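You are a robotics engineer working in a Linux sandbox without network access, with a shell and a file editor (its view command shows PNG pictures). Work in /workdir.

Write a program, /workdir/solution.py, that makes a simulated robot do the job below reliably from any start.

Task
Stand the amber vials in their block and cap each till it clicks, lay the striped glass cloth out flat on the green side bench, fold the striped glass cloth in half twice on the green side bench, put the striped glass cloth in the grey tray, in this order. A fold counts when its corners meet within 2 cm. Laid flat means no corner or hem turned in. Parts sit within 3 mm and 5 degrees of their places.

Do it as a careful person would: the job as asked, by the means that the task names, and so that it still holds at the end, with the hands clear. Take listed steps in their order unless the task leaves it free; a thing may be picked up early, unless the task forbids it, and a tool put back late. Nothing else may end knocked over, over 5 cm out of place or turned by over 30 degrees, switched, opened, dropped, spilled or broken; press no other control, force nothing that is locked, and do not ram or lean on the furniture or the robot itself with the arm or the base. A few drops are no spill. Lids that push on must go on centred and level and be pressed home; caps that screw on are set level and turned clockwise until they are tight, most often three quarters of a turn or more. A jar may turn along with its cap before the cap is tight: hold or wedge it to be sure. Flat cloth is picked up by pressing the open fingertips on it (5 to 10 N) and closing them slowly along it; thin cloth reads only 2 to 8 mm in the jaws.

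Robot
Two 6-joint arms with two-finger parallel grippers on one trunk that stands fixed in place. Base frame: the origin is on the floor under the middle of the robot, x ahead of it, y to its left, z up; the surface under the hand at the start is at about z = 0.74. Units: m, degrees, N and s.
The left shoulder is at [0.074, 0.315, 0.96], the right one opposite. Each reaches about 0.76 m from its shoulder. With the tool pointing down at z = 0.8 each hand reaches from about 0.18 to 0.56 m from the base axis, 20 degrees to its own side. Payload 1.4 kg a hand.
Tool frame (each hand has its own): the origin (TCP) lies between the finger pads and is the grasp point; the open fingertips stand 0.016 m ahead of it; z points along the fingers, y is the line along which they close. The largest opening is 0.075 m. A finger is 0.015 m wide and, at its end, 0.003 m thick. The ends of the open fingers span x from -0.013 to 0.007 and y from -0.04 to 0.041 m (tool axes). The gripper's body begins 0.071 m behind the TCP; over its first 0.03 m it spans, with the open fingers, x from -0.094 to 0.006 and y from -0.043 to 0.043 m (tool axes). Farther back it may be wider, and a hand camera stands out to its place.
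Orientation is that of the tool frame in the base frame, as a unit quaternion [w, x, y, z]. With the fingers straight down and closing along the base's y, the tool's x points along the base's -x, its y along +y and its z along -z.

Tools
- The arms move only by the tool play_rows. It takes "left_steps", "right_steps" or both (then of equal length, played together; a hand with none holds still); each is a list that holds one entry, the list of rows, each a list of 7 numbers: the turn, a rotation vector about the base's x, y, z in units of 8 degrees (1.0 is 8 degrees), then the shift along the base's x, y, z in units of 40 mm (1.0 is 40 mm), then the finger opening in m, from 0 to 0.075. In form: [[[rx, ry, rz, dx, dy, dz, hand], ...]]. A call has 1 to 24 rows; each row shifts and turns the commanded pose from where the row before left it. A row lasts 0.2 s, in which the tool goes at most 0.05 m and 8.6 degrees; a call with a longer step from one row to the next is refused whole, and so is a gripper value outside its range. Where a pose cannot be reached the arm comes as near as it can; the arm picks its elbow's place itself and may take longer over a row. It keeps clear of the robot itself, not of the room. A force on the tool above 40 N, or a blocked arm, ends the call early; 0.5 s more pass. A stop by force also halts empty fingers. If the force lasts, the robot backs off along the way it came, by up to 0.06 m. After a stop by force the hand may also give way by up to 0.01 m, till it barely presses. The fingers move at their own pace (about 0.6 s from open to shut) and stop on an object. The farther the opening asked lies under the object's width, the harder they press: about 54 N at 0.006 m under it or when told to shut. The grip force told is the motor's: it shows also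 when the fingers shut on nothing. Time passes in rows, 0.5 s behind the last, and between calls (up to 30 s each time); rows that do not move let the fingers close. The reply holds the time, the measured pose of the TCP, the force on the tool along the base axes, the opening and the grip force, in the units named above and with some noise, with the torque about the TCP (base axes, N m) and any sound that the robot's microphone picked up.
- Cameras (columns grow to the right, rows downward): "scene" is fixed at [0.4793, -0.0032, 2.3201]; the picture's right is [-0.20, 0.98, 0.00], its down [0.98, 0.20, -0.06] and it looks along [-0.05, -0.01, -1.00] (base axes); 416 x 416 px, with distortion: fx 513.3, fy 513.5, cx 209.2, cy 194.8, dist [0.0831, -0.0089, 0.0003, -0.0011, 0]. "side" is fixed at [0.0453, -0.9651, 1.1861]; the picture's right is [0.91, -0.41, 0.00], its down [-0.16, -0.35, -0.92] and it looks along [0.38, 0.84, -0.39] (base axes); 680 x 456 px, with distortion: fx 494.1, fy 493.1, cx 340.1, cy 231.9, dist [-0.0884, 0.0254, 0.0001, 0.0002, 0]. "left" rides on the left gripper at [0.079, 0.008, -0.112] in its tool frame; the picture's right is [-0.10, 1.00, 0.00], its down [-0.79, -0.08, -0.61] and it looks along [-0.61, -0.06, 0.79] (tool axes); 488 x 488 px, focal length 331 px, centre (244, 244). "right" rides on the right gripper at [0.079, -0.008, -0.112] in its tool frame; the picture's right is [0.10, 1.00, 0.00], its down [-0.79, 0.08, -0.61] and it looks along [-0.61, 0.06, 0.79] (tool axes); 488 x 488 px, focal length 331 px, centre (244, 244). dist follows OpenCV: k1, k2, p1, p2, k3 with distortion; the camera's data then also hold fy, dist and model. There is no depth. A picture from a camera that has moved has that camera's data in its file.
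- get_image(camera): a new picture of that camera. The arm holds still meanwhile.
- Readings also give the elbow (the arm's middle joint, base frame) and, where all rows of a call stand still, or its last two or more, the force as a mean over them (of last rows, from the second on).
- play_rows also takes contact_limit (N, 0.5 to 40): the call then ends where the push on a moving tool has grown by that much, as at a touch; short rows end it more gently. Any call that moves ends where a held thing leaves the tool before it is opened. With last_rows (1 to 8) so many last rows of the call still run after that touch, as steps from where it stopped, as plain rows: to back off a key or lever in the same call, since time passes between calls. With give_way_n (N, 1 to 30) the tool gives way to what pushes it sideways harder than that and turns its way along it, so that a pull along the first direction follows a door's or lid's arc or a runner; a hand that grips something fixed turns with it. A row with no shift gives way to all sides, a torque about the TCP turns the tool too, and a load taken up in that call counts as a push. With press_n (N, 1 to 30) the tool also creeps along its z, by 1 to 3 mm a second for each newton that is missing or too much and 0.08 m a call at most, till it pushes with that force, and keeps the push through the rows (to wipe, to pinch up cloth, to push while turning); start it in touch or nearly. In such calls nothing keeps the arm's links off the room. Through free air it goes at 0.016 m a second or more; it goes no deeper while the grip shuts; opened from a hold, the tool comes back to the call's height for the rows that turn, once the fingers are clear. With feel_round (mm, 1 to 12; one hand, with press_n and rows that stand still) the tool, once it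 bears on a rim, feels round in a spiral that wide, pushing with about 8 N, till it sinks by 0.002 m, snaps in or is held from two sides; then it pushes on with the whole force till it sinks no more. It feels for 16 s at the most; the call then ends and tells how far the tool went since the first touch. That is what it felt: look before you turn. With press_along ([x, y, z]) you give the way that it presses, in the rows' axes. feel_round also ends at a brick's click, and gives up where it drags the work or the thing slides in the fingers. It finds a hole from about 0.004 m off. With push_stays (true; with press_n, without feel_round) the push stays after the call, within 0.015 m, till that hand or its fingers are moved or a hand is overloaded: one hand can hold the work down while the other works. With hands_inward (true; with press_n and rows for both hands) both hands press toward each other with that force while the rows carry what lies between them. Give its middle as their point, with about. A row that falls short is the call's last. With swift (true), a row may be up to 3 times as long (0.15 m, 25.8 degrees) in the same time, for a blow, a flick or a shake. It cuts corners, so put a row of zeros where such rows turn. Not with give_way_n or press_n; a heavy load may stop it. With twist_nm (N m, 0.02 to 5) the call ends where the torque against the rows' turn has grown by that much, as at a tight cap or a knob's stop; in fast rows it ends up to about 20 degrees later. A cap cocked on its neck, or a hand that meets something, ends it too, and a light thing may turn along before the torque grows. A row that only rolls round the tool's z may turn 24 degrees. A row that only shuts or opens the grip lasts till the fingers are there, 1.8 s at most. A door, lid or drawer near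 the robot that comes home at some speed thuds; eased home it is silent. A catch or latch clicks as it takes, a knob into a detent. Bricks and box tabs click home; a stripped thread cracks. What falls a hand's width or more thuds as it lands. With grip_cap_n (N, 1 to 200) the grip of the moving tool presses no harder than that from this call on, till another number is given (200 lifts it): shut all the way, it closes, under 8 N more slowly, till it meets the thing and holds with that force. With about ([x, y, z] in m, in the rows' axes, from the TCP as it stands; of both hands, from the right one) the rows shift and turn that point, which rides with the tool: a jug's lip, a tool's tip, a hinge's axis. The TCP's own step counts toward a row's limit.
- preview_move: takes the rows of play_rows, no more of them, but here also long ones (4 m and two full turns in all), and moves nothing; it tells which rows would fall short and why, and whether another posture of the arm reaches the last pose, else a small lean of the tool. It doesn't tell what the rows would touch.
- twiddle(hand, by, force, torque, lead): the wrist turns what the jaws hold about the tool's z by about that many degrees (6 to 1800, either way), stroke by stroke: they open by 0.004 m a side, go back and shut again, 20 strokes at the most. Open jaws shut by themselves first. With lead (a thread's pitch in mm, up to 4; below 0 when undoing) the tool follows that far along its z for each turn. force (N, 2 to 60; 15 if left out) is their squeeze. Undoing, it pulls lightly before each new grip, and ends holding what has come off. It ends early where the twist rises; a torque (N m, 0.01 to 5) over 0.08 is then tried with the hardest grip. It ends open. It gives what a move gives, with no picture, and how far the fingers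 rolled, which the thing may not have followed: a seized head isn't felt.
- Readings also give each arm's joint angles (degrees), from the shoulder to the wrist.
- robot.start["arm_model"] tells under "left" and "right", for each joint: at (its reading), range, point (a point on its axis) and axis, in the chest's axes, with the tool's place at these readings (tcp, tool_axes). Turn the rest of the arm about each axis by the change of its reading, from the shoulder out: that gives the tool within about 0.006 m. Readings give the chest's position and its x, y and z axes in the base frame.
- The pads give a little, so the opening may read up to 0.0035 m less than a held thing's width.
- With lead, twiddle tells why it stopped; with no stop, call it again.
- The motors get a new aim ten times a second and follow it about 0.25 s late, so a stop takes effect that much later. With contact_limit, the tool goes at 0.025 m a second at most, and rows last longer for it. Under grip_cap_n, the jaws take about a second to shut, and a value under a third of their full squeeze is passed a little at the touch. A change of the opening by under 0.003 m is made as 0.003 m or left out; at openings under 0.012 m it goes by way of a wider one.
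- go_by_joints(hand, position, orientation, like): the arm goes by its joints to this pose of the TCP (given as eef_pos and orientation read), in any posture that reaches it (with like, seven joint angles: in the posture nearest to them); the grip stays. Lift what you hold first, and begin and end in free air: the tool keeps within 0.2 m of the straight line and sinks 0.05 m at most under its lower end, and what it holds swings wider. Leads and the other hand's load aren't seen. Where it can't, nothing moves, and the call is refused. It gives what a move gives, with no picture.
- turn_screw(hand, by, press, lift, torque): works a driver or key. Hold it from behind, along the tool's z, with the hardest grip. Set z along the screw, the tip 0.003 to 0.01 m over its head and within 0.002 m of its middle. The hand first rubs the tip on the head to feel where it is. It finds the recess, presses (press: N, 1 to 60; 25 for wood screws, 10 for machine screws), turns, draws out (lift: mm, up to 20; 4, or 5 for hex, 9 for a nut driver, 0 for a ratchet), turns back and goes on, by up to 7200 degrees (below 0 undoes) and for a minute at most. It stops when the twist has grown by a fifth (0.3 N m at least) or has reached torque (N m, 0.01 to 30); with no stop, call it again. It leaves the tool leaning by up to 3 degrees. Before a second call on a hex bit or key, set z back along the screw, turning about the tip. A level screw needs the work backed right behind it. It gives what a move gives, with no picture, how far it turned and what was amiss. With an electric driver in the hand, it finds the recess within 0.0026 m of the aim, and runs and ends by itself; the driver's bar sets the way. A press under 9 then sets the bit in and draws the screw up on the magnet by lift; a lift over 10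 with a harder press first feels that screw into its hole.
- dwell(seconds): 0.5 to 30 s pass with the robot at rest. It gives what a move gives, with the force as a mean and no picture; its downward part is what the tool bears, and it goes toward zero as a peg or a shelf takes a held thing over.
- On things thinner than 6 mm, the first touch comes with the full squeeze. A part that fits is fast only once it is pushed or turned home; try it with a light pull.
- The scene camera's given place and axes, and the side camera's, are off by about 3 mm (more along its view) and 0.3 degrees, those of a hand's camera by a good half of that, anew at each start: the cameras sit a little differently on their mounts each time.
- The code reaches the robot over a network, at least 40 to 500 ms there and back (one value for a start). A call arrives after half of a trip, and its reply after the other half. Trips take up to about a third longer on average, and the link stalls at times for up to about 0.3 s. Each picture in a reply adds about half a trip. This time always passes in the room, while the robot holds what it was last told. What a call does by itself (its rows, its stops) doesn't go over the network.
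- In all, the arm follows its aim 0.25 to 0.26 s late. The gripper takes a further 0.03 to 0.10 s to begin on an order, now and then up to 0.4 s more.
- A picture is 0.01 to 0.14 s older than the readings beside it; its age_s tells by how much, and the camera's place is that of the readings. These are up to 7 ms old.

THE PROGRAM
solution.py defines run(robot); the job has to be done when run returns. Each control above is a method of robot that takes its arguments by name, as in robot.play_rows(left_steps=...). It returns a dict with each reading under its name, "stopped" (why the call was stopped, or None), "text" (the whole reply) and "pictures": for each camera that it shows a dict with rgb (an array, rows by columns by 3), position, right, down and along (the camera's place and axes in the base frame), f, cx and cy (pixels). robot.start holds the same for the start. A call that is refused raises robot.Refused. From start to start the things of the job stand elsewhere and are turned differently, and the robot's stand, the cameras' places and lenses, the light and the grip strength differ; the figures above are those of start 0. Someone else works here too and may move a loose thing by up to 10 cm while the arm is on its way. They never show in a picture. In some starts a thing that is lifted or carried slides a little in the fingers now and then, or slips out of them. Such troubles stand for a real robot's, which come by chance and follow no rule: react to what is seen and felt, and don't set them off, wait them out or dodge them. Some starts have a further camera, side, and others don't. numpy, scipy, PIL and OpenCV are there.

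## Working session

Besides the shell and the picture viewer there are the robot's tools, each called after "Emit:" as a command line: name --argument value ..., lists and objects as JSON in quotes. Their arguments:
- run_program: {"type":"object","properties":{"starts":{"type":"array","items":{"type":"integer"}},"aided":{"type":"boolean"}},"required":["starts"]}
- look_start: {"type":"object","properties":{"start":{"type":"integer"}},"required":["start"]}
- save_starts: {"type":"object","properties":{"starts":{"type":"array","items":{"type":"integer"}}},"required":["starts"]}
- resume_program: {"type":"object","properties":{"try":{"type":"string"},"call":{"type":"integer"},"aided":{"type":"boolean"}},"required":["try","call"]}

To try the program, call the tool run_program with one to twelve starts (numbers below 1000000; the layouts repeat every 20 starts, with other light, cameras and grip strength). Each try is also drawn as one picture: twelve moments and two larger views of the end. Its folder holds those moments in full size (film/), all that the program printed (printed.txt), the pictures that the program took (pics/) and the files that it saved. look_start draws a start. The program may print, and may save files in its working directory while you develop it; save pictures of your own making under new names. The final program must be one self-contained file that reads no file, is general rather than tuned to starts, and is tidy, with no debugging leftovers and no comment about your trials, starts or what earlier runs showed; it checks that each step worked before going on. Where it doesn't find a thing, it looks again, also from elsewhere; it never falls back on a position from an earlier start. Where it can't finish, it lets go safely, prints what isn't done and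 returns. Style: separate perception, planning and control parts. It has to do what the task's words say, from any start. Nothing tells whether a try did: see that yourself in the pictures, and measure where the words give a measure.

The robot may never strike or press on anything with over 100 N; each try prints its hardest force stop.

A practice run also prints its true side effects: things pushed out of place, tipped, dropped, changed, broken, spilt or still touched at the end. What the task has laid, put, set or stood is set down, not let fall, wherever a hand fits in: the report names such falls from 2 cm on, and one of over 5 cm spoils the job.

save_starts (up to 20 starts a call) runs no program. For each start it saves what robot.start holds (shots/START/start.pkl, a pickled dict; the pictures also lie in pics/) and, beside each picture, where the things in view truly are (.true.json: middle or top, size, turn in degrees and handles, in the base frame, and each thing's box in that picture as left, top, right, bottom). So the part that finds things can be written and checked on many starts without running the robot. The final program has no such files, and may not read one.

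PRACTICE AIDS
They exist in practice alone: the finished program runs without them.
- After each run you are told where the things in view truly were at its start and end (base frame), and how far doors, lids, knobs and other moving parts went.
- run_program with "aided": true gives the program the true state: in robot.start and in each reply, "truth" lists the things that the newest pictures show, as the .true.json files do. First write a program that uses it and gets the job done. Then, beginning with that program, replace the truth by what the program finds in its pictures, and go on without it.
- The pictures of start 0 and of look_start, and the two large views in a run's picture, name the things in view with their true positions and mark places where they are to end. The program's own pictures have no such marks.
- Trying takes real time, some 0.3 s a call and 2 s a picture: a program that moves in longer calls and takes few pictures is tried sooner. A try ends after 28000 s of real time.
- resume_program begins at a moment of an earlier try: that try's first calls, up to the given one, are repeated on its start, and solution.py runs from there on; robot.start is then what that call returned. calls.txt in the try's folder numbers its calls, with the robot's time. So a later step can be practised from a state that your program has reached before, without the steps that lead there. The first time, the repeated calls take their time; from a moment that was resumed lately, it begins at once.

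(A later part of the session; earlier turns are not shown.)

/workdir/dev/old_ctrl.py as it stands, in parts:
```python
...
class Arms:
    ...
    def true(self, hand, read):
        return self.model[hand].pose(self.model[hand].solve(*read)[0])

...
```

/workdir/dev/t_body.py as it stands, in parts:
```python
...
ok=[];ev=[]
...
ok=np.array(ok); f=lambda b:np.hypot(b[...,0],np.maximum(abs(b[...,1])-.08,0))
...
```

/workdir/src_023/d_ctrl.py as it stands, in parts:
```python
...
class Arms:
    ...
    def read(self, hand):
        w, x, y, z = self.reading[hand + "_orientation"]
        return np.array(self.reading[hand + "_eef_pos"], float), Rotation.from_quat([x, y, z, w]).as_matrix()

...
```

```bash
cd /workdir; cat dev/t_body.py; python3 dev/t_body.py 2>&1 | cut -c1-200 | tail -40; cat dev/dry.py; cat src/c_plan.py | head -150
```

```text
import pickle,glob,numpy as np
from scipy.spatial.transform import Rotation
ok=[];ev=[]
for d in sorted(glob.glob('/workdir/runs/0[12]*_start*')):
    try: L=pickle.load(open(d+'/log.pkl','rb'))
    except Exception: continue
    for i,(n,k,r) in enumerate(L):
        if n!='play_rows': continue
        for h,s in (('left',1),('right',-1)):
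            if h+'_steps' not in k: continue
            p=np.array(r[h+'_eef_pos']); R=Rotation.from_quat(np.roll(r[h+'_orientation'],-1)).as_matrix(); b=p-.245*R[:,2]
            msg=' '.join(str(v) for kk,v in r.items() if kk.startswith(h) and 'out of reach' in kk)+' '+str(r.get('stopped') or '' if h in str(r.get('stopped')) else '')
            row=(b[0],b[1]*s,b[2])
            if 'body' in msg or 'blocked' in msg: ev.append((d[-12:],i,h[0],'body' if 'body' in msg else 'blk',np.round(row,3),np.round(p*(1,s,1),2),np.round(r[h+'_joint angles']).astype(int)))
            else: ok.append(row)
ok=np.array(ok); f=lambda b:np.hypot(b[...,0],np.maximum(abs(b[...,1])-.08,0))
for e in ev:
    if e[0][:3]>='018': print(*e,'%.3f'%f(e[4]))
print(np.round(ok[np.argsort(f(ok))[:12]],3).tolist())
s/012_start5 18 l body [0.167 0.283 1.119] [0.27 0.28 0.9 ] [  4 -26   0 144  36  92   8] 0.263
s/012_start5 21 l body [0.167 0.283 1.119] [0.27 0.28 0.9 ] [  4 -26   0 144  36  92   8] 0.263
020_start125 153 l body [0.224 0.264 1.01 ] [0.25 0.27 0.77] [  8  11   0 149  14  92  12] 0.290
020_start125 278 l body [0.189 0.21  1.124] [0.2  0.21 0.88] [ 48 -17   0 143  53  91 -59] 0.229
020_start125 278 r body [0.18  0.283 1.124] [0.2  0.29 0.88] [-10 -27   0 148  54  91  55] 0.271
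020_start125 294 l body [0.191 0.22  1.124] [0.2  0.22 0.88] [ 46 -19   0 144  54  91 -63] 0.237
020_start125 294 r body [0.18  0.283 1.122] [0.2  0.29 0.88] [-10 -27   0 148  54  91  55] 0.271
020_start125 310 l body [0.189 0.213 1.124] [0.2  0.21 0.88] [ 48 -18   0 143  53  91 -60] 0.231
020_start125 310 r body [0.179 0.287 1.124] [0.2  0.3  0.88] [-12 -27   0 148  54  91  53] 0.274
020_start125 327 l body [0.192 0.212 1.122] [0.2  0.22 0.88] [ 18 -20   0 144  54  92  71] 0.233
020_start125 607 r blk [0.286 0.267 1.279] [0.31 0.26 1.04] [ 7  1  0 90 84 90  9] 0.342
020_start134 432 l body [0.225 0.264 1.066] [0.21 0.27 0.82] [ 20  -2   0 146  39  91 -35] 0.291
020_start134 448 l body [0.227 0.264 1.076] [0.21 0.27 0.83] [ 21  -4   0 145  42  90 -39] 0.292
020_start134 464 l body [0.224 0.265 1.073] [0.21 0.27 0.83] [ 20  -3   0 146  41  91 -35] 0.291
020_start134 481 l body [0.226 0.26  1.068] [0.21 0.27 0.82] [ 22  -2   0 146  40  91 -36] 0.289
020_start134 497 l body [0.224 0.263 1.07 ] [0.21 0.27 0.83] [ 21  -3   0 146  40  91 -35] 0.289
020_start134 513 l body [0.227 0.265 1.066] [0.21 0.27 0.82] [ 20  -1   0 146  39  91 -34] 0.293
020_start134 529 l body [0.226 0.267 1.065] [0.21 0.27 0.82] [ 20  -1   0 146  39  91 -34] 0.293
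020_start134 545 l body [0.228 0.264 1.054] [0.21 0.27 0.81] [ 20   2   0 147  35  91 -33] 0.293
020_start134 561 l body [0.226 0.259 1.075] [0.21 0.27 0.83] [ 23  -3   0 145  42  91 -38] 0.288
020_start134 577 l body [0.227 0.267 1.062] [0.21 0.28 0.82] [ 20  -1   0 147  38  91 -38] 0.294
020_start134 593 l body [0.227 0.262 1.064] [0.21 0.27 0.82] [ 20  -1   0 146  39  91 -33] 0.291
020_start134 609 l body [0.226 0.265 1.064] [0.21 0.27 0.82] [ 20  -1   0 146  38  91 -33] 0.292
020_start134 625 l body [0.227 0.26  1.063] [0.21 0.27 0.82] [ 21   0   0 146  38  91 -33] 0.290
020_start134 641 l body [0.226 0.264 1.067] [0.21 0.27 0.82] [ 21  -2   0 146  39  91 -34] 0.291
020_start134 657 l body [0.225 0.261 1.07 ] [0.21 0.27 0.83] [ 22  -2   0 146  40  91 -36] 0.289
020_start134 673 l body [0.224 0.26  1.069] [0.21 0.27 0.82] [ 22  -2   0 146  40  91 -34] 0.287
020_start134 689 l body [0.229 0.263 1.052] [0.21 0.27 0.81] [ 20   2   0 147  35  91 -33] 0.293
020_start134 705 l body [0.228 0.259 1.056] [0.21 0.27 0.81] [ 21   1   0 146  36  91 -33] 0.290
022_start143 79 l body [0.242 0.081 1.005] [0.26 0.07 0.76] [ 48  30   0 120  25  90  15] 0.242
022_start143 461 l body [ 0.213 -0.025  1.021] [ 0.29 -0.05  0.79] [ 57  36   0 103  28 102  51] 0.213
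022_start144 451 l body [ 0.205 -0.047  0.98 ] [ 0.32 -0.05  0.76] [ 58  41   0 101  20 113  55] 0.205
022_start145 375 r blk [0.267 0.186 0.946] [0.36 0.05 0.76] [ 40  28   0 140 -28  79 -45] 0.287
022_start147 324 l body [0.227 0.221 1.004] [0.2  0.23 0.76] [ 27  18   0 146  23  89  -4] 0.267
023_start163 727 l blk [0.293 0.147 1.016] [0.31 0.13 0.77] [ 35  28   0 121  26  90 -12] 0.301
023_start165 251 r blk [0.29  0.209 1.284] [0.32 0.2  1.04] [18  5  0 85 84 90 20] 0.317
023_start170 193 l body [0.129 0.041 1.018] [0.31 0.07 0.86] [ 58   9   0 133  13 134  56] 0.129
023_start170 196 l body [0.128 0.042 1.02 ] [0.31 0.07 0.86] [ 58   8   0 133  13 134  56] 0.128
023_start171 591 l body [0.245 0.078 1.005] [0.27 0.07 0.76] [ 45  30   0 120  24  94  29] 0.245
[[0.078, -0.006, 1.258], [0.081, -0.013, 1.259], [0.082, -0.011, 1.257], [0.082, -0.003, 1.261], [0.084, 0.042, 1.254], [0.085, 0.042, 1.256], [0.085, 0.042, 1.255], [0.086, 0.04, 1.255], [0.086, 0.04
# kinematic dry run of the cloth primitives with a painted cloth
exec(open('/workdir/dev/rp.py').read())
import json,traceback
def truth(*a): pass
def show(*a): pass
def mark_places(*a): pass
exec(open('/workdir/dev/keep.py').read())
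def gap(P,o): return keep(M,P)
def vary(*a): pass
def closed(*a): pass
CAL=pickle.load(open('/workdir/runs/016_start4/cal.pkl','rb'))
class Bot:
    class Refused(Exception): pass
    def __init__(s):
        s.start=CAL['start']; s.r=dict(s.start); s.r['t']=0; s.M={h:ArmModel(s.start,h) for h in HANDS}; s.poly=None; s.W=None; s.bad=[]; s.taut=.55; globals()['M']=s.M; s.gap=(999,''); s.trunk=(999,''); s.lean=0
    def play_rows(s,**k):
        r=s.r=dict(s.r,stopped=None,text=''); tr={}
        for h in HANDS:
            if h+'_steps' not in k: continue
            tr[h]=[]
            w,x,y,z=r[h+'_orientation']; Rm=Rotation.from_quat([x,y,z,w]).as_matrix(); p=np.array(r[h+'_eef_pos'])
            for row in k[h+'_steps'][0]:
                p=p+np.array(row[3:6])*.04; Rm=rot(np.radians(np.array(row[:3])*8))@Rm
                tr[h].append((p,Rm))
                if s.M[h].solve(p,Rm)[1]<-.3: s.bad.append((h,np.round(p,2).tolist(),round(s.M[h].solve(p,Rm)[1],1)))
            x,y,z,w=Rotation.from_matrix(Rm).as_quat(); r[h+'_orientation']=[w,x,y,z]; r[h+'_eef_pos']=p; r[h+'_opening']=max(row[6],.004)
        n=len(next(iter(tr.values())))
        for i in list(range(0,n,2))+[n-1]:
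            P={h:tr[h][i] if h in tr else (np.array(r[h+'_eef_pos']),Rotation.from_quat(np.roll(r[h+'_orientation'],-1)).as_matrix()) for h in HANDS}
            g=gap(P,max(r['left_opening'],r['right_opening'])); who='@'+'/'.join('%s%d'%(f.name[:4],f.lineno) for f in traceback.extract_stack() if 'e_ucloth' in f.filename)[-16:]+':%d/%d'%(i,n)
            s.gap=min(s.gap,(g[0],g[1]+who))
            for p,Rm in P.values():
                b=p-.245*Rm[:,2]; s.trunk=min(s.trunk,(int(1e3*np.hypot(b[0],max(abs(b[1])-.08,0))),who)); s.lean=max(s.lean,int(np.degrees(np.arccos(-Rm[2,2]))))
        r['t']+=.2*len(next(v for n,v in k.items() if 'steps' in n)[0])+.8
        return r
    def go_by_joints(s,**k): return s.r
    def get_image(s,camera):
        A=s.W.arms; m=A.model[camera]; p,Rm=A.read(camera); ax=Rm@m.seat[1]
        pic=dict(rgb=np.full((488,488,3),(110,150,118),np.uint8),position=p+Rm@m.seat[0],right=ax[:,0],down=ax[:,1],along=ax[:,2],f=331,cx=244,cy=244)
        v=HandView(pic,m,.075); (c,sx,sy,psi)=s.poly
        P=v.on_plane(np.stack(np.meshgrid(np.arange(488),np.arange(488)),-1),.742)-c; P=P@rot([0,0,np.radians(psi)]); ins=(abs(P[...,0])<sx/2)&(abs(P[...,1])<sy/2)
        pic['rgb'][ins]=(200,190,180); pic['rgb'][ins&((P[...,0]+sx/2)%.056<.009)]=(160,50,45)
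        return dict(s.r,pictures={camera:pic})
def setup(k):
    T=json.load(open(glob.glob('/workdir/shots/%d/**/*scene*.true.json'%k,recursive=True)[0])); T=T if isinstance(T,list) else T.get('things',T)
    g=lambda n:[t for t in T if n in t['name']][-1]; c=lambda t:np.array(t.get('centre',t.get('top')))
    B=Bot(); W=B.W=Workplace(B); S=W.survey=Survey(W.models); b,t=g('block'),g('tray')
    turn=lambda t:np.radians(([v for n,v in t.items() if 'turn' in n or 'yaw' in n][0]+90+90)%180-90)
    S.bench.put((c(b)[0]-.2,0,0)); S.block.put((*c(b)[:2],turn(b))); S.tray.put((*c(t)[:2],turn(t))); S.ends=(c(b)[1]-1.06,c(b)[1]+.32)
    Mover.find=lambda s:None
    return B,W,ClothWork(W)
def attempt(B,name,f):
    B.bad=[]; t=B.r['t']; B.gap=(999,''); B.trunk=(999,''); B.lean=0
    try: f(); res=''
    except Trouble as e: res='TROUBLE %s'%e
    except Exception: res=traceback.format_exc()[-600:]
    return ' %s %ds g%d%s t%d%s l%d %s%s'%(name,B.r['t']-t,*(B.gap if B.gap[0]<12 else (B.gap[0],'')),*(B.trunk if B.trunk[0]<195 else (B.trunk[0],'')),B.lean,res,B.bad[:1] or '')
if __name__=='__main__':
  for k in [int(a) for a in sys.argv[1:]]:
    B,W,C=setup(k); out=[]
    def lookq(c,sx,sy,psi=0): B.poly=(c,sx,sy,psi); return Quad(C.look())
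    ap=C.tips.apart; C.tips.apart=lambda:min(ap(),B.taut)
    def act(kind,c,sx,sy,taut=9,side=0):
        m=lookq(c,sx,sy).seen; B.taut=taut
        G=single_grasps(m,W.models,held[-1]) if kind=='hang' else far_grasps(m) if kind=='pair' else [g for g in edge_grasps(m) if g.side==side]
        ch=plan_grasp(W.models,C.room(),G,[],.028)
        if ch is None: raise Trouble('no grasp %d'%len(G))
        held.append(C.hang(ch[1],.045) if kind=='hang' else C.spread_by(*ch,.045)); B.taut=9
    out.append(attempt(B,'room',C.make_room)); held=[None]
    if not os.environ.get('FOLDS'):
        out.append(attempt(B,'hang',lambda:act('hang',C.spot(),.18,.4)))
        out.append(attempt(B,'diag',lambda:act('pair',C.spot(),.336,.474,.55)))
        for n in (1,-1): out.append(attempt(B,'edge%d'%n,lambda:act('edge',C.spot(),.336,.474,.43,n)))
    out.append(attempt(B,'f1',lambda:C.fold_lengthwise(lookq(C.spot(),.336,.474))))
    a,b=(C.tips.place(h)[:3] for h in HANDS); mid=vec(max(C.edge+.03,.3)+.07,.1*SIDE[C.folder],.74)
    for lean in (20,45):
        OPT.update(lean=lean)
        out.append(attempt(B,'f2',lambda:C.fold_across(lookq(mid,.168,.474))))
    out.append(attempt(B,'stow',lambda:C.stow(lookq(mid+.118*SIDE[C.folder]*LEFT,.168,.237))))
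    out.append(attempt(B,'back',lambda:(C.tray.put_back(),C.block.put_back())))
    print(k,C.folder[0],'edge %.2f mid %.2f'%(C.edge,C.centre[1]),'|'.join(out),flush=True)


# =====================================================================================================
# Planning: paths, views and grips
# =====================================================================================================

def line(model, start, end, count):
    """Poses from start to end: straight where the arm can, else by way of its joints."""
    (p0, R0), (p1, R1) = start, end
    turn, parts = rotvec(R1 @ R0.T), np.arange(1, count + 1) / count
    poses = [(p0 + (p1 - p0) * s, rot(turn * s) @ R0) for s in parts]
    if min(model.margin(p, R) for p, R in poses) < min(model.margin(p0, R0), model.margin(p1, R1), 1.5) - 0.2:
        q0, q1 = model.joints(p0, R0), model.joints(p1, R1)
        poses = [model.pose(q0 + (q1 - q0) * s) for s in parts]
    return poses


def plan_rows(models, poses, jaws, stations, speed, turn_speed=38.0):
    """One (position, axes, opening) per row and hand, from the present poses through the stations."""
    hands = [h for h in HANDS if any(h in station for station in stations)]
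    tracks, jaws = {h: [] for h in hands}, dict(jaws)
    for station in stations:
        goals = {h: (np.asarray(station[h][0], float), station[h][1]) if h in station else poses[h] for h in hands}
        jaws.update({h: station[h][2] for h in station if len(station[h]) > 2})
        count = 1
        while True:
            lines = {h: line(models[h], poses[h], goals[h], count) for h in hands}
            excess = max(max(norm(b[0] - a[0]) / speed, np.degrees(norm(rotvec(b[1] @ a[1].T))) / turn_speed)
                         for h in hands for a, b in zip([poses[h]] + lines[h], lines[h])) / 0.2
            if excess <= 1.0 or count > 200:
                break
            count = max(count + 1, int(np.ceil(count * excess)))
        for h in hands:
            tracks[h] += [(p, R, jaws[h]) for p, R in lines[h]]
        poses = goals
    return tracks


def lookout(model, outward, heading):
    """A high pose near the arm's base, turned this many degrees to the arm's own side."""
    side = np.sign(model.base[1])
    return at_height(model.base, 1.0) + 0.22 * direction(side * outward), tool_axes(side * heading, 5)


def gaze(model, target, distance, turn=0.0, tilt=0.0, row=120):
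    """A pose from which the hand camera sees the target clear of the fingers, as near to the wishes as the arm gets."""
    sight = model.seat[1] @ unit([0, (row - 244) / 331, 1])
    options = [(abs(t - tilt) + 0.3 * abs(a - turn), t, a) for t in range(-20, 61, 4) for a in turn + np.arange(-90, 91, 15)]
    for _, t, a in sorted(options):
        R = tool_axes(model.radial(target) + a, t)
        p = target - R @ (distance * sight + model.seat[0])
        if p[2] > BENCH_Z + 0.10 and model.margin(p, R) > 3 and model.distance(p) > 0.17:
            return p, R
    return None


def hand_cloud(model, opening):
    """Points on the fingers, the gripper's body, the wrist and the camera, in the tool's axes."""
    corners = gripper_slabs(opening).reshape(-1, 2, 2, 2, 3)
    steps = [np.array([(1 - s, s) for s in np.linspace(0, 1, n)]) for n in (4, 5, 2)]
    points = np.einsum("ai,bj,ck,nijkx->nabcx", *steps, corners).reshape(-1, 3)
    wrist = [circle(0.036, 10)[0] + (0, 0, z) for z in (-0.1, -0.13, -0.16)]
    camera = model.seat[0] + np.array(np.meshgrid(*[(-0.013, 0.013)] * 3)).reshape(3, -1).T
    rod = np.linspace(model.seat[0], (0.02, 0, model.seat[0][2]), 5) + (0, 0, 0.008)
    return np.vstack([points, *wrist, camera, rod])


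class Room:
    """What a hand must keep clear of: posts (x, y, radius, top) on the bench, and the wall behind it."""

    def __init__(self, posts, survey):
        self.posts, self.wall = np.array(posts, float).reshape(-1, 4), survey.bench.pose[0] + BENCH_DEPTH
        self.on_bench = lambda spot: survey.ends[0] + 0.06 < spot[1] < survey.ends[1] - 0.06

    def clearance(self, points):
        beside = np.linalg.norm(points[:, None, :2] - self.posts[:, :2], axis=2) - self.posts[:, 2]
        return min(np.maximum(beside, 2 * (points[:, 2:] - self.posts[:, 3])).min(initial=1.0), self.wall - points[:, 0].max())


class Grip:
    """How an upright part is held: the tool's tilt, and the part's foot in the tool's axes."""

    def __init__(self, kind, tilt):
        sine, cosine = np.sin(np.radians(tilt)), np.cos(np.radians(tilt))
        point = vec(-0.002, 0, 0.007) if kind is VIAL else vec(0.0005, 0, 0.0105)
        height = 0.035 if kind is VIAL else 0.002 + 0.0055 * cosine + 0.0065 * abs(sine)
        self.kind, self.tilt, self.foot = kind, tilt, point + height * vec(sine, 0, cosine)
        self.wide, self.loose = 2 * kind.radius + 0.016, 2 * kind.radius + 0.007

    def pose(self, foot, heading):
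        R = tool_axes(heading, self.tilt)
        return foot - R @ self.foot, R

    def placed(self, tool):
        """Foot and axis of the part when the tool has this pose."""
        return tool[0] + tool[1] @ self.foot, tool[1] @ tool_axes(0, self.tilt)[2]

    def see(self, view):
        """Measures how the part sits in the fingers. Tells whether it was made out."""
        (p, R), (foot, axis), kind = view.tool, self.placed(view.tool), self.kind
        best = kind.fit(view, foot, axis, R, (0.0012, 0.0005, 0.0005, 0.006))
        if best[2] < 0.7:
            pivot = p + R @ vec(0, 0, 0.009)
            tries = [(pivot + turn @ (foot - pivot) + R @ shift, turn @ axis)
                     for turn in (rot(lean * R[:, 1]) for lean in (0, -0.2, 0.2, -0.4, 0.4))
                     for shift in ((0, 0, 0), (0, 0, 0.005), (0, 0, 0.01), (-0.005, 0, 0), (0.005, 0, 0))]
            slid = max((kind.fit(view, *start, R, (0.003, 0.0005, 0.003, 0.1)) for start in tries), key=lambda fit: fit[2])
            best = slid if slid[2] > best[2] + 0.25 else best
        note("  held", (R.T @ (best[0] - p) - self.foot) * 1e3, "lean %.1f" % np.degrees(np.cross(axis, best[1]) @ R[:, 1]), "%.2f" % best[2])
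        if best[2] > 0.45:
            axis = R.T @ best[1]
            self.foot, self.tilt = R.T @ (best[0] - p), float(np.degrees(np.arctan2(-axis[0], -axis[2])))
        view.hide(kind.hull(*self.placed(view.tool)), 3)
        return best[2] > 0.45

    def best_heading(self, model, foot, opening, room, across=None):
        """(cost, heading) of the best way to hold the hand at a part that stands here, if given across the block."""
        cloud, best = hand_cloud(model, opening), (np.inf, None)
        wish, most, space = (model.radial(foot), 130, 0.012) if across is None else (across, 40, 0.006)
        for turn in sorted(range(-most, most + 1, 10), key=abs):
            p, R = self.pose(foot, wish + turn)
            cost = 0.01 * abs(turn)
            margin = min(model.margin(p + z * UP, R) for z in (0.0, 0.085))
            if cost < best[0] and margin > 1.5:
                points = p + cloud @ R.T
                gap = min(room.clearance(points), points[cloud[:, 2] < -0.05, 2].min() - BENCH_Z - 0.004)
                best = min(best, (cost + max(6 - margin, 0) / 3 + (3 * max(1 - gap / space, 0)) ** 2, wish + turn))
        return best


def plan_pick(model, kind, source, room, target, across):
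    """(cost, grip, heading) for taking a part so that it can also be put on the target, if there is one."""
    best = (np.inf, None, None)
    for tilt in (5, 0, 10, 15, -5, 20, -10, 25, 30, -15, 35, -20, 40, 45, 50):
        grip, cost = Grip(kind, tilt), abs(tilt - 3) / 15
        if cost < best[0]:
            take, heading = grip.best_heading(model, source, grip.wide, room)
            if target is not None and cost + take < best[0]:
                cost += grip.best_heading(model, target, grip.loose, room, across)[0]
            if cost + take < best[0]:
                best = (cost + take, grip, heading)
    return best


def free_spot(model, grip, room):
    """(foot, heading) for setting a held part down within easy reach and apart from everything."""
    spots = [at_height(model.base, BENCH_Z) + r * direction(a) for r in np.arange(0.26, 0.5, 0.03) for a in range(-50, 51, 8)]
    spots = [(max(0.06 - room.clearance(spot[None] - UP), 0) * 100 + abs(model.distance(spot) - 0.36) * 10, tuple(spot))
             for spot in spots if spot[0] > room.wall - BENCH_DEPTH + 0.05 and room.on_bench(spot)]
    options = [(cost + best[0], spot, best[1]) for cost, spot in sorted(spots)[:12]
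```

```bash
cd /workdir; cat > dev/t_body2.py <<'E'
exec(open('/workdir/dev/t_body.py').read().split('for e in ev')[0])
for lo,hi in((.8,.98),(.98,1.02),(1.02,1.06),(1.06,1.1),(1.1,1.15),(1.15,1.2),(1.2,1.25)):
    s=ok[(ok[:,2]>lo)&(ok[:,2]<hi)]; print(lo,len(s),np.round(s[np.argsort(f(s))[[0,2,5,10,20,40]]][:,:2],3).tolist())
E
python3 dev/t_body2.py; python3 - <<'E'
import json,glob,numpy as np
for k in range(20):
    T=json.load(open(glob.glob('/workdir/shots/%d/**/*scene*.true.json'%k,recursive=True)[0])); T=T if isinstance(T,list) else T.get('things',T)
    c=lambda t:np.array(t.get('centre',t.get('top')))
    P=np.array([c(t) for t in T if ('vial' in t['name'] or 'cap' in t['name']) and 'block' not in t['name']]); b=[c(t) for t in T if 'block' in t['name']][-1]
    print(k,len(P),'miny %.2f'%P[:,1].min(),'block',np.round(b[:2],2),end=' | ')
E
sed -n 1,60p src/e_job.py
```

```text
0.8 1179 [[0.157, -0.005], [0.174, 0.105], [0.175, 0.104], [0.18, 0.152], [0.161, 0.19], [0.191, 0.158]]
0.98 11136 [[0.127, -0.008], [0.179, 0.152], [0.176, 0.163], [0.194, 0.142], [0.199, 0.125], [0.213, 0.107]]
1.02 7372 [[0.174, 0.092], [0.204, 0.099], [0.199, 0.153], [0.206, 0.147], [0.224, 0.141], [0.245, 0.08]]
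1.06 3565 [[0.231, 0.103], [0.243, 0.08], [0.245, 0.078], [0.249, 0.141], [0.263, 0.054], [0.214, 0.244]]
1.1 768 [[0.172, 0.007], [0.181, 0.007], [0.196, 0.026], [0.226, 0.027], [0.242, 0.056], [0.279, 0.081]]
1.15 1480 [[0.172, 0.213], [0.171, 0.216], [0.171, 0.218], [0.172, 0.218], [0.224, 0.178], [0.231, 0.18]]
1.2 3485 [[0.113, -0.088], [0.115, -0.087], [0.117, -0.087], [0.238, 0.091], [0.24, 0.095], [0.211, 0.216]]
0 8 miny 0.17 block [0.44 0.38] | 1 8 miny 0.20 block [0.44 0.38] | 2 8 miny 0.20 block [0.39 0.38] | 3 8 miny 0.02 block [0.44 0.18] | 4 8 miny 0.19 block [0.44 0.33] | 5 8 miny 0.10 block [0.34 0.28] | 6 8 miny 0.11 block [0.49 0.28] | 7 8 miny 0.07 block [0.39 0.23] | 8 8 miny 0.31 block [0.39 0.53] | 9 8 miny 0.03 block [0.39 0.23] | 10 8 miny 0.40 block [0.39 0.63] | 11 8 miny 0.04 block [0.44 0.28] | 12 8 miny 0.06 block [0.39 0.33] | 13 8 miny -0.10 block [0.49 0.13] | 14 8 miny 0.11 block [0.39 0.38] | 15 8 miny 0.12 block [0.44 0.38] | 16 8 miny 0.28 block [0.44 0.48] | 17 8 miny 0.23 block [0.44 0.48] | 18 8 miny 0.28 block [0.49 0.38] | 19 8 miny 0.14 block [0.44 0.38] | 

# =====================================================================================================
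# The job: getting to know the bench
# =====================================================================================================

CRUISE = BENCH_Z + 0.085


class Workplace:
    """The arms, and what is known of the bench."""

    def __init__(self, robot):
        self.arms = Arms(robot)
        self.models, self.survey, self.fixed_views = self.arms.model, None, []
        self.fixed_cameras = [name for name in ("scene", "side") if name in robot.start["pictures"]]

    def look(self, poses):
        poses = {hand: pose for hand, pose in poses.items() if pose is not None}
        if poses:
            self.arms.through([poses], speed=0.22)
        return [self.arms.picture(hand) for hand in poses]

    def lookouts(self, outward=45, heading=45):
        return {hand: lookout(self.models[hand], outward, heading) for hand in HANDS}

    def find_landmarks(self, survey):
        views = self.fixed_views = [self.arms.picture(name) for name in self.fixed_cameras]
        for edge in map(find_bench_edge, views):
            if survey.bench.pose is None and edge is not None:
                survey.bench.put((edge, 0.0, 0.0))
        for mark, shape in ((survey.block, (BLOCK_SIZE, BLOCK_TOP, range(-30, 31, 10))),
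                            (survey.tray, (TRAY_SIZE, TRAY_TOP - 0.01, range(-45, 46, 5)))):
            (score, pose), view = max(((find_box(view, *shape), view) for view in views), key=lambda match: match[0][0])
            if mark.pose is None and score > 0.6:
                mark.put(pose)
                mark.follow(view, (3, 2))
                mark.put(mark.pose)

    def take_survey(self):
        """Finds the landmarks, and the arms' errors from pictures of them. Tells whether all pictures agree."""
        survey = Survey(self.models)
        for outward, heading in ((45, 45), (0, 0), (-25, -35), (80, 80)):
            if outward < 80 or len(survey.landmarks()) < 3:
                survey.views += self.look(self.lookouts(outward, heading))
            if len(survey.landmarks()) < 3:
                self.find_landmarks(survey)
        if len(survey.landmarks()) < 3:
            return False
        block, tray, close = at_height(survey.block.pose, BLOCK_TOP), at_height(survey.tray.pose, TRAY_TOP), []
        for turn, tilt, distance in ((0, -8, 0.26), (50, 5, 0.25), (0, 30, 0.28), (-50, 5, 0.25), (0, 5, 0.33)):
            close += self.look({"left": gaze(self.models["left"], block, distance, turn, tilt),
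                                "right": gaze(self.models["right"], tray, distance + 0.13, -turn, tilt, 140)})
        survey.views += close
        for hand in HANDS:
            self.models[hand].errors[:] = ArmModel.USUAL
            survey.tips[hand] = find_fingertips(survey.views_of(hand))
            survey.align_wrist(hand)
        survey.adjust((18, 14, 10, 10, 6, 4, 3))
        survey.ends = find_bench_ends(survey.views + self.fixed_views, survey.bench.pose[0])
```

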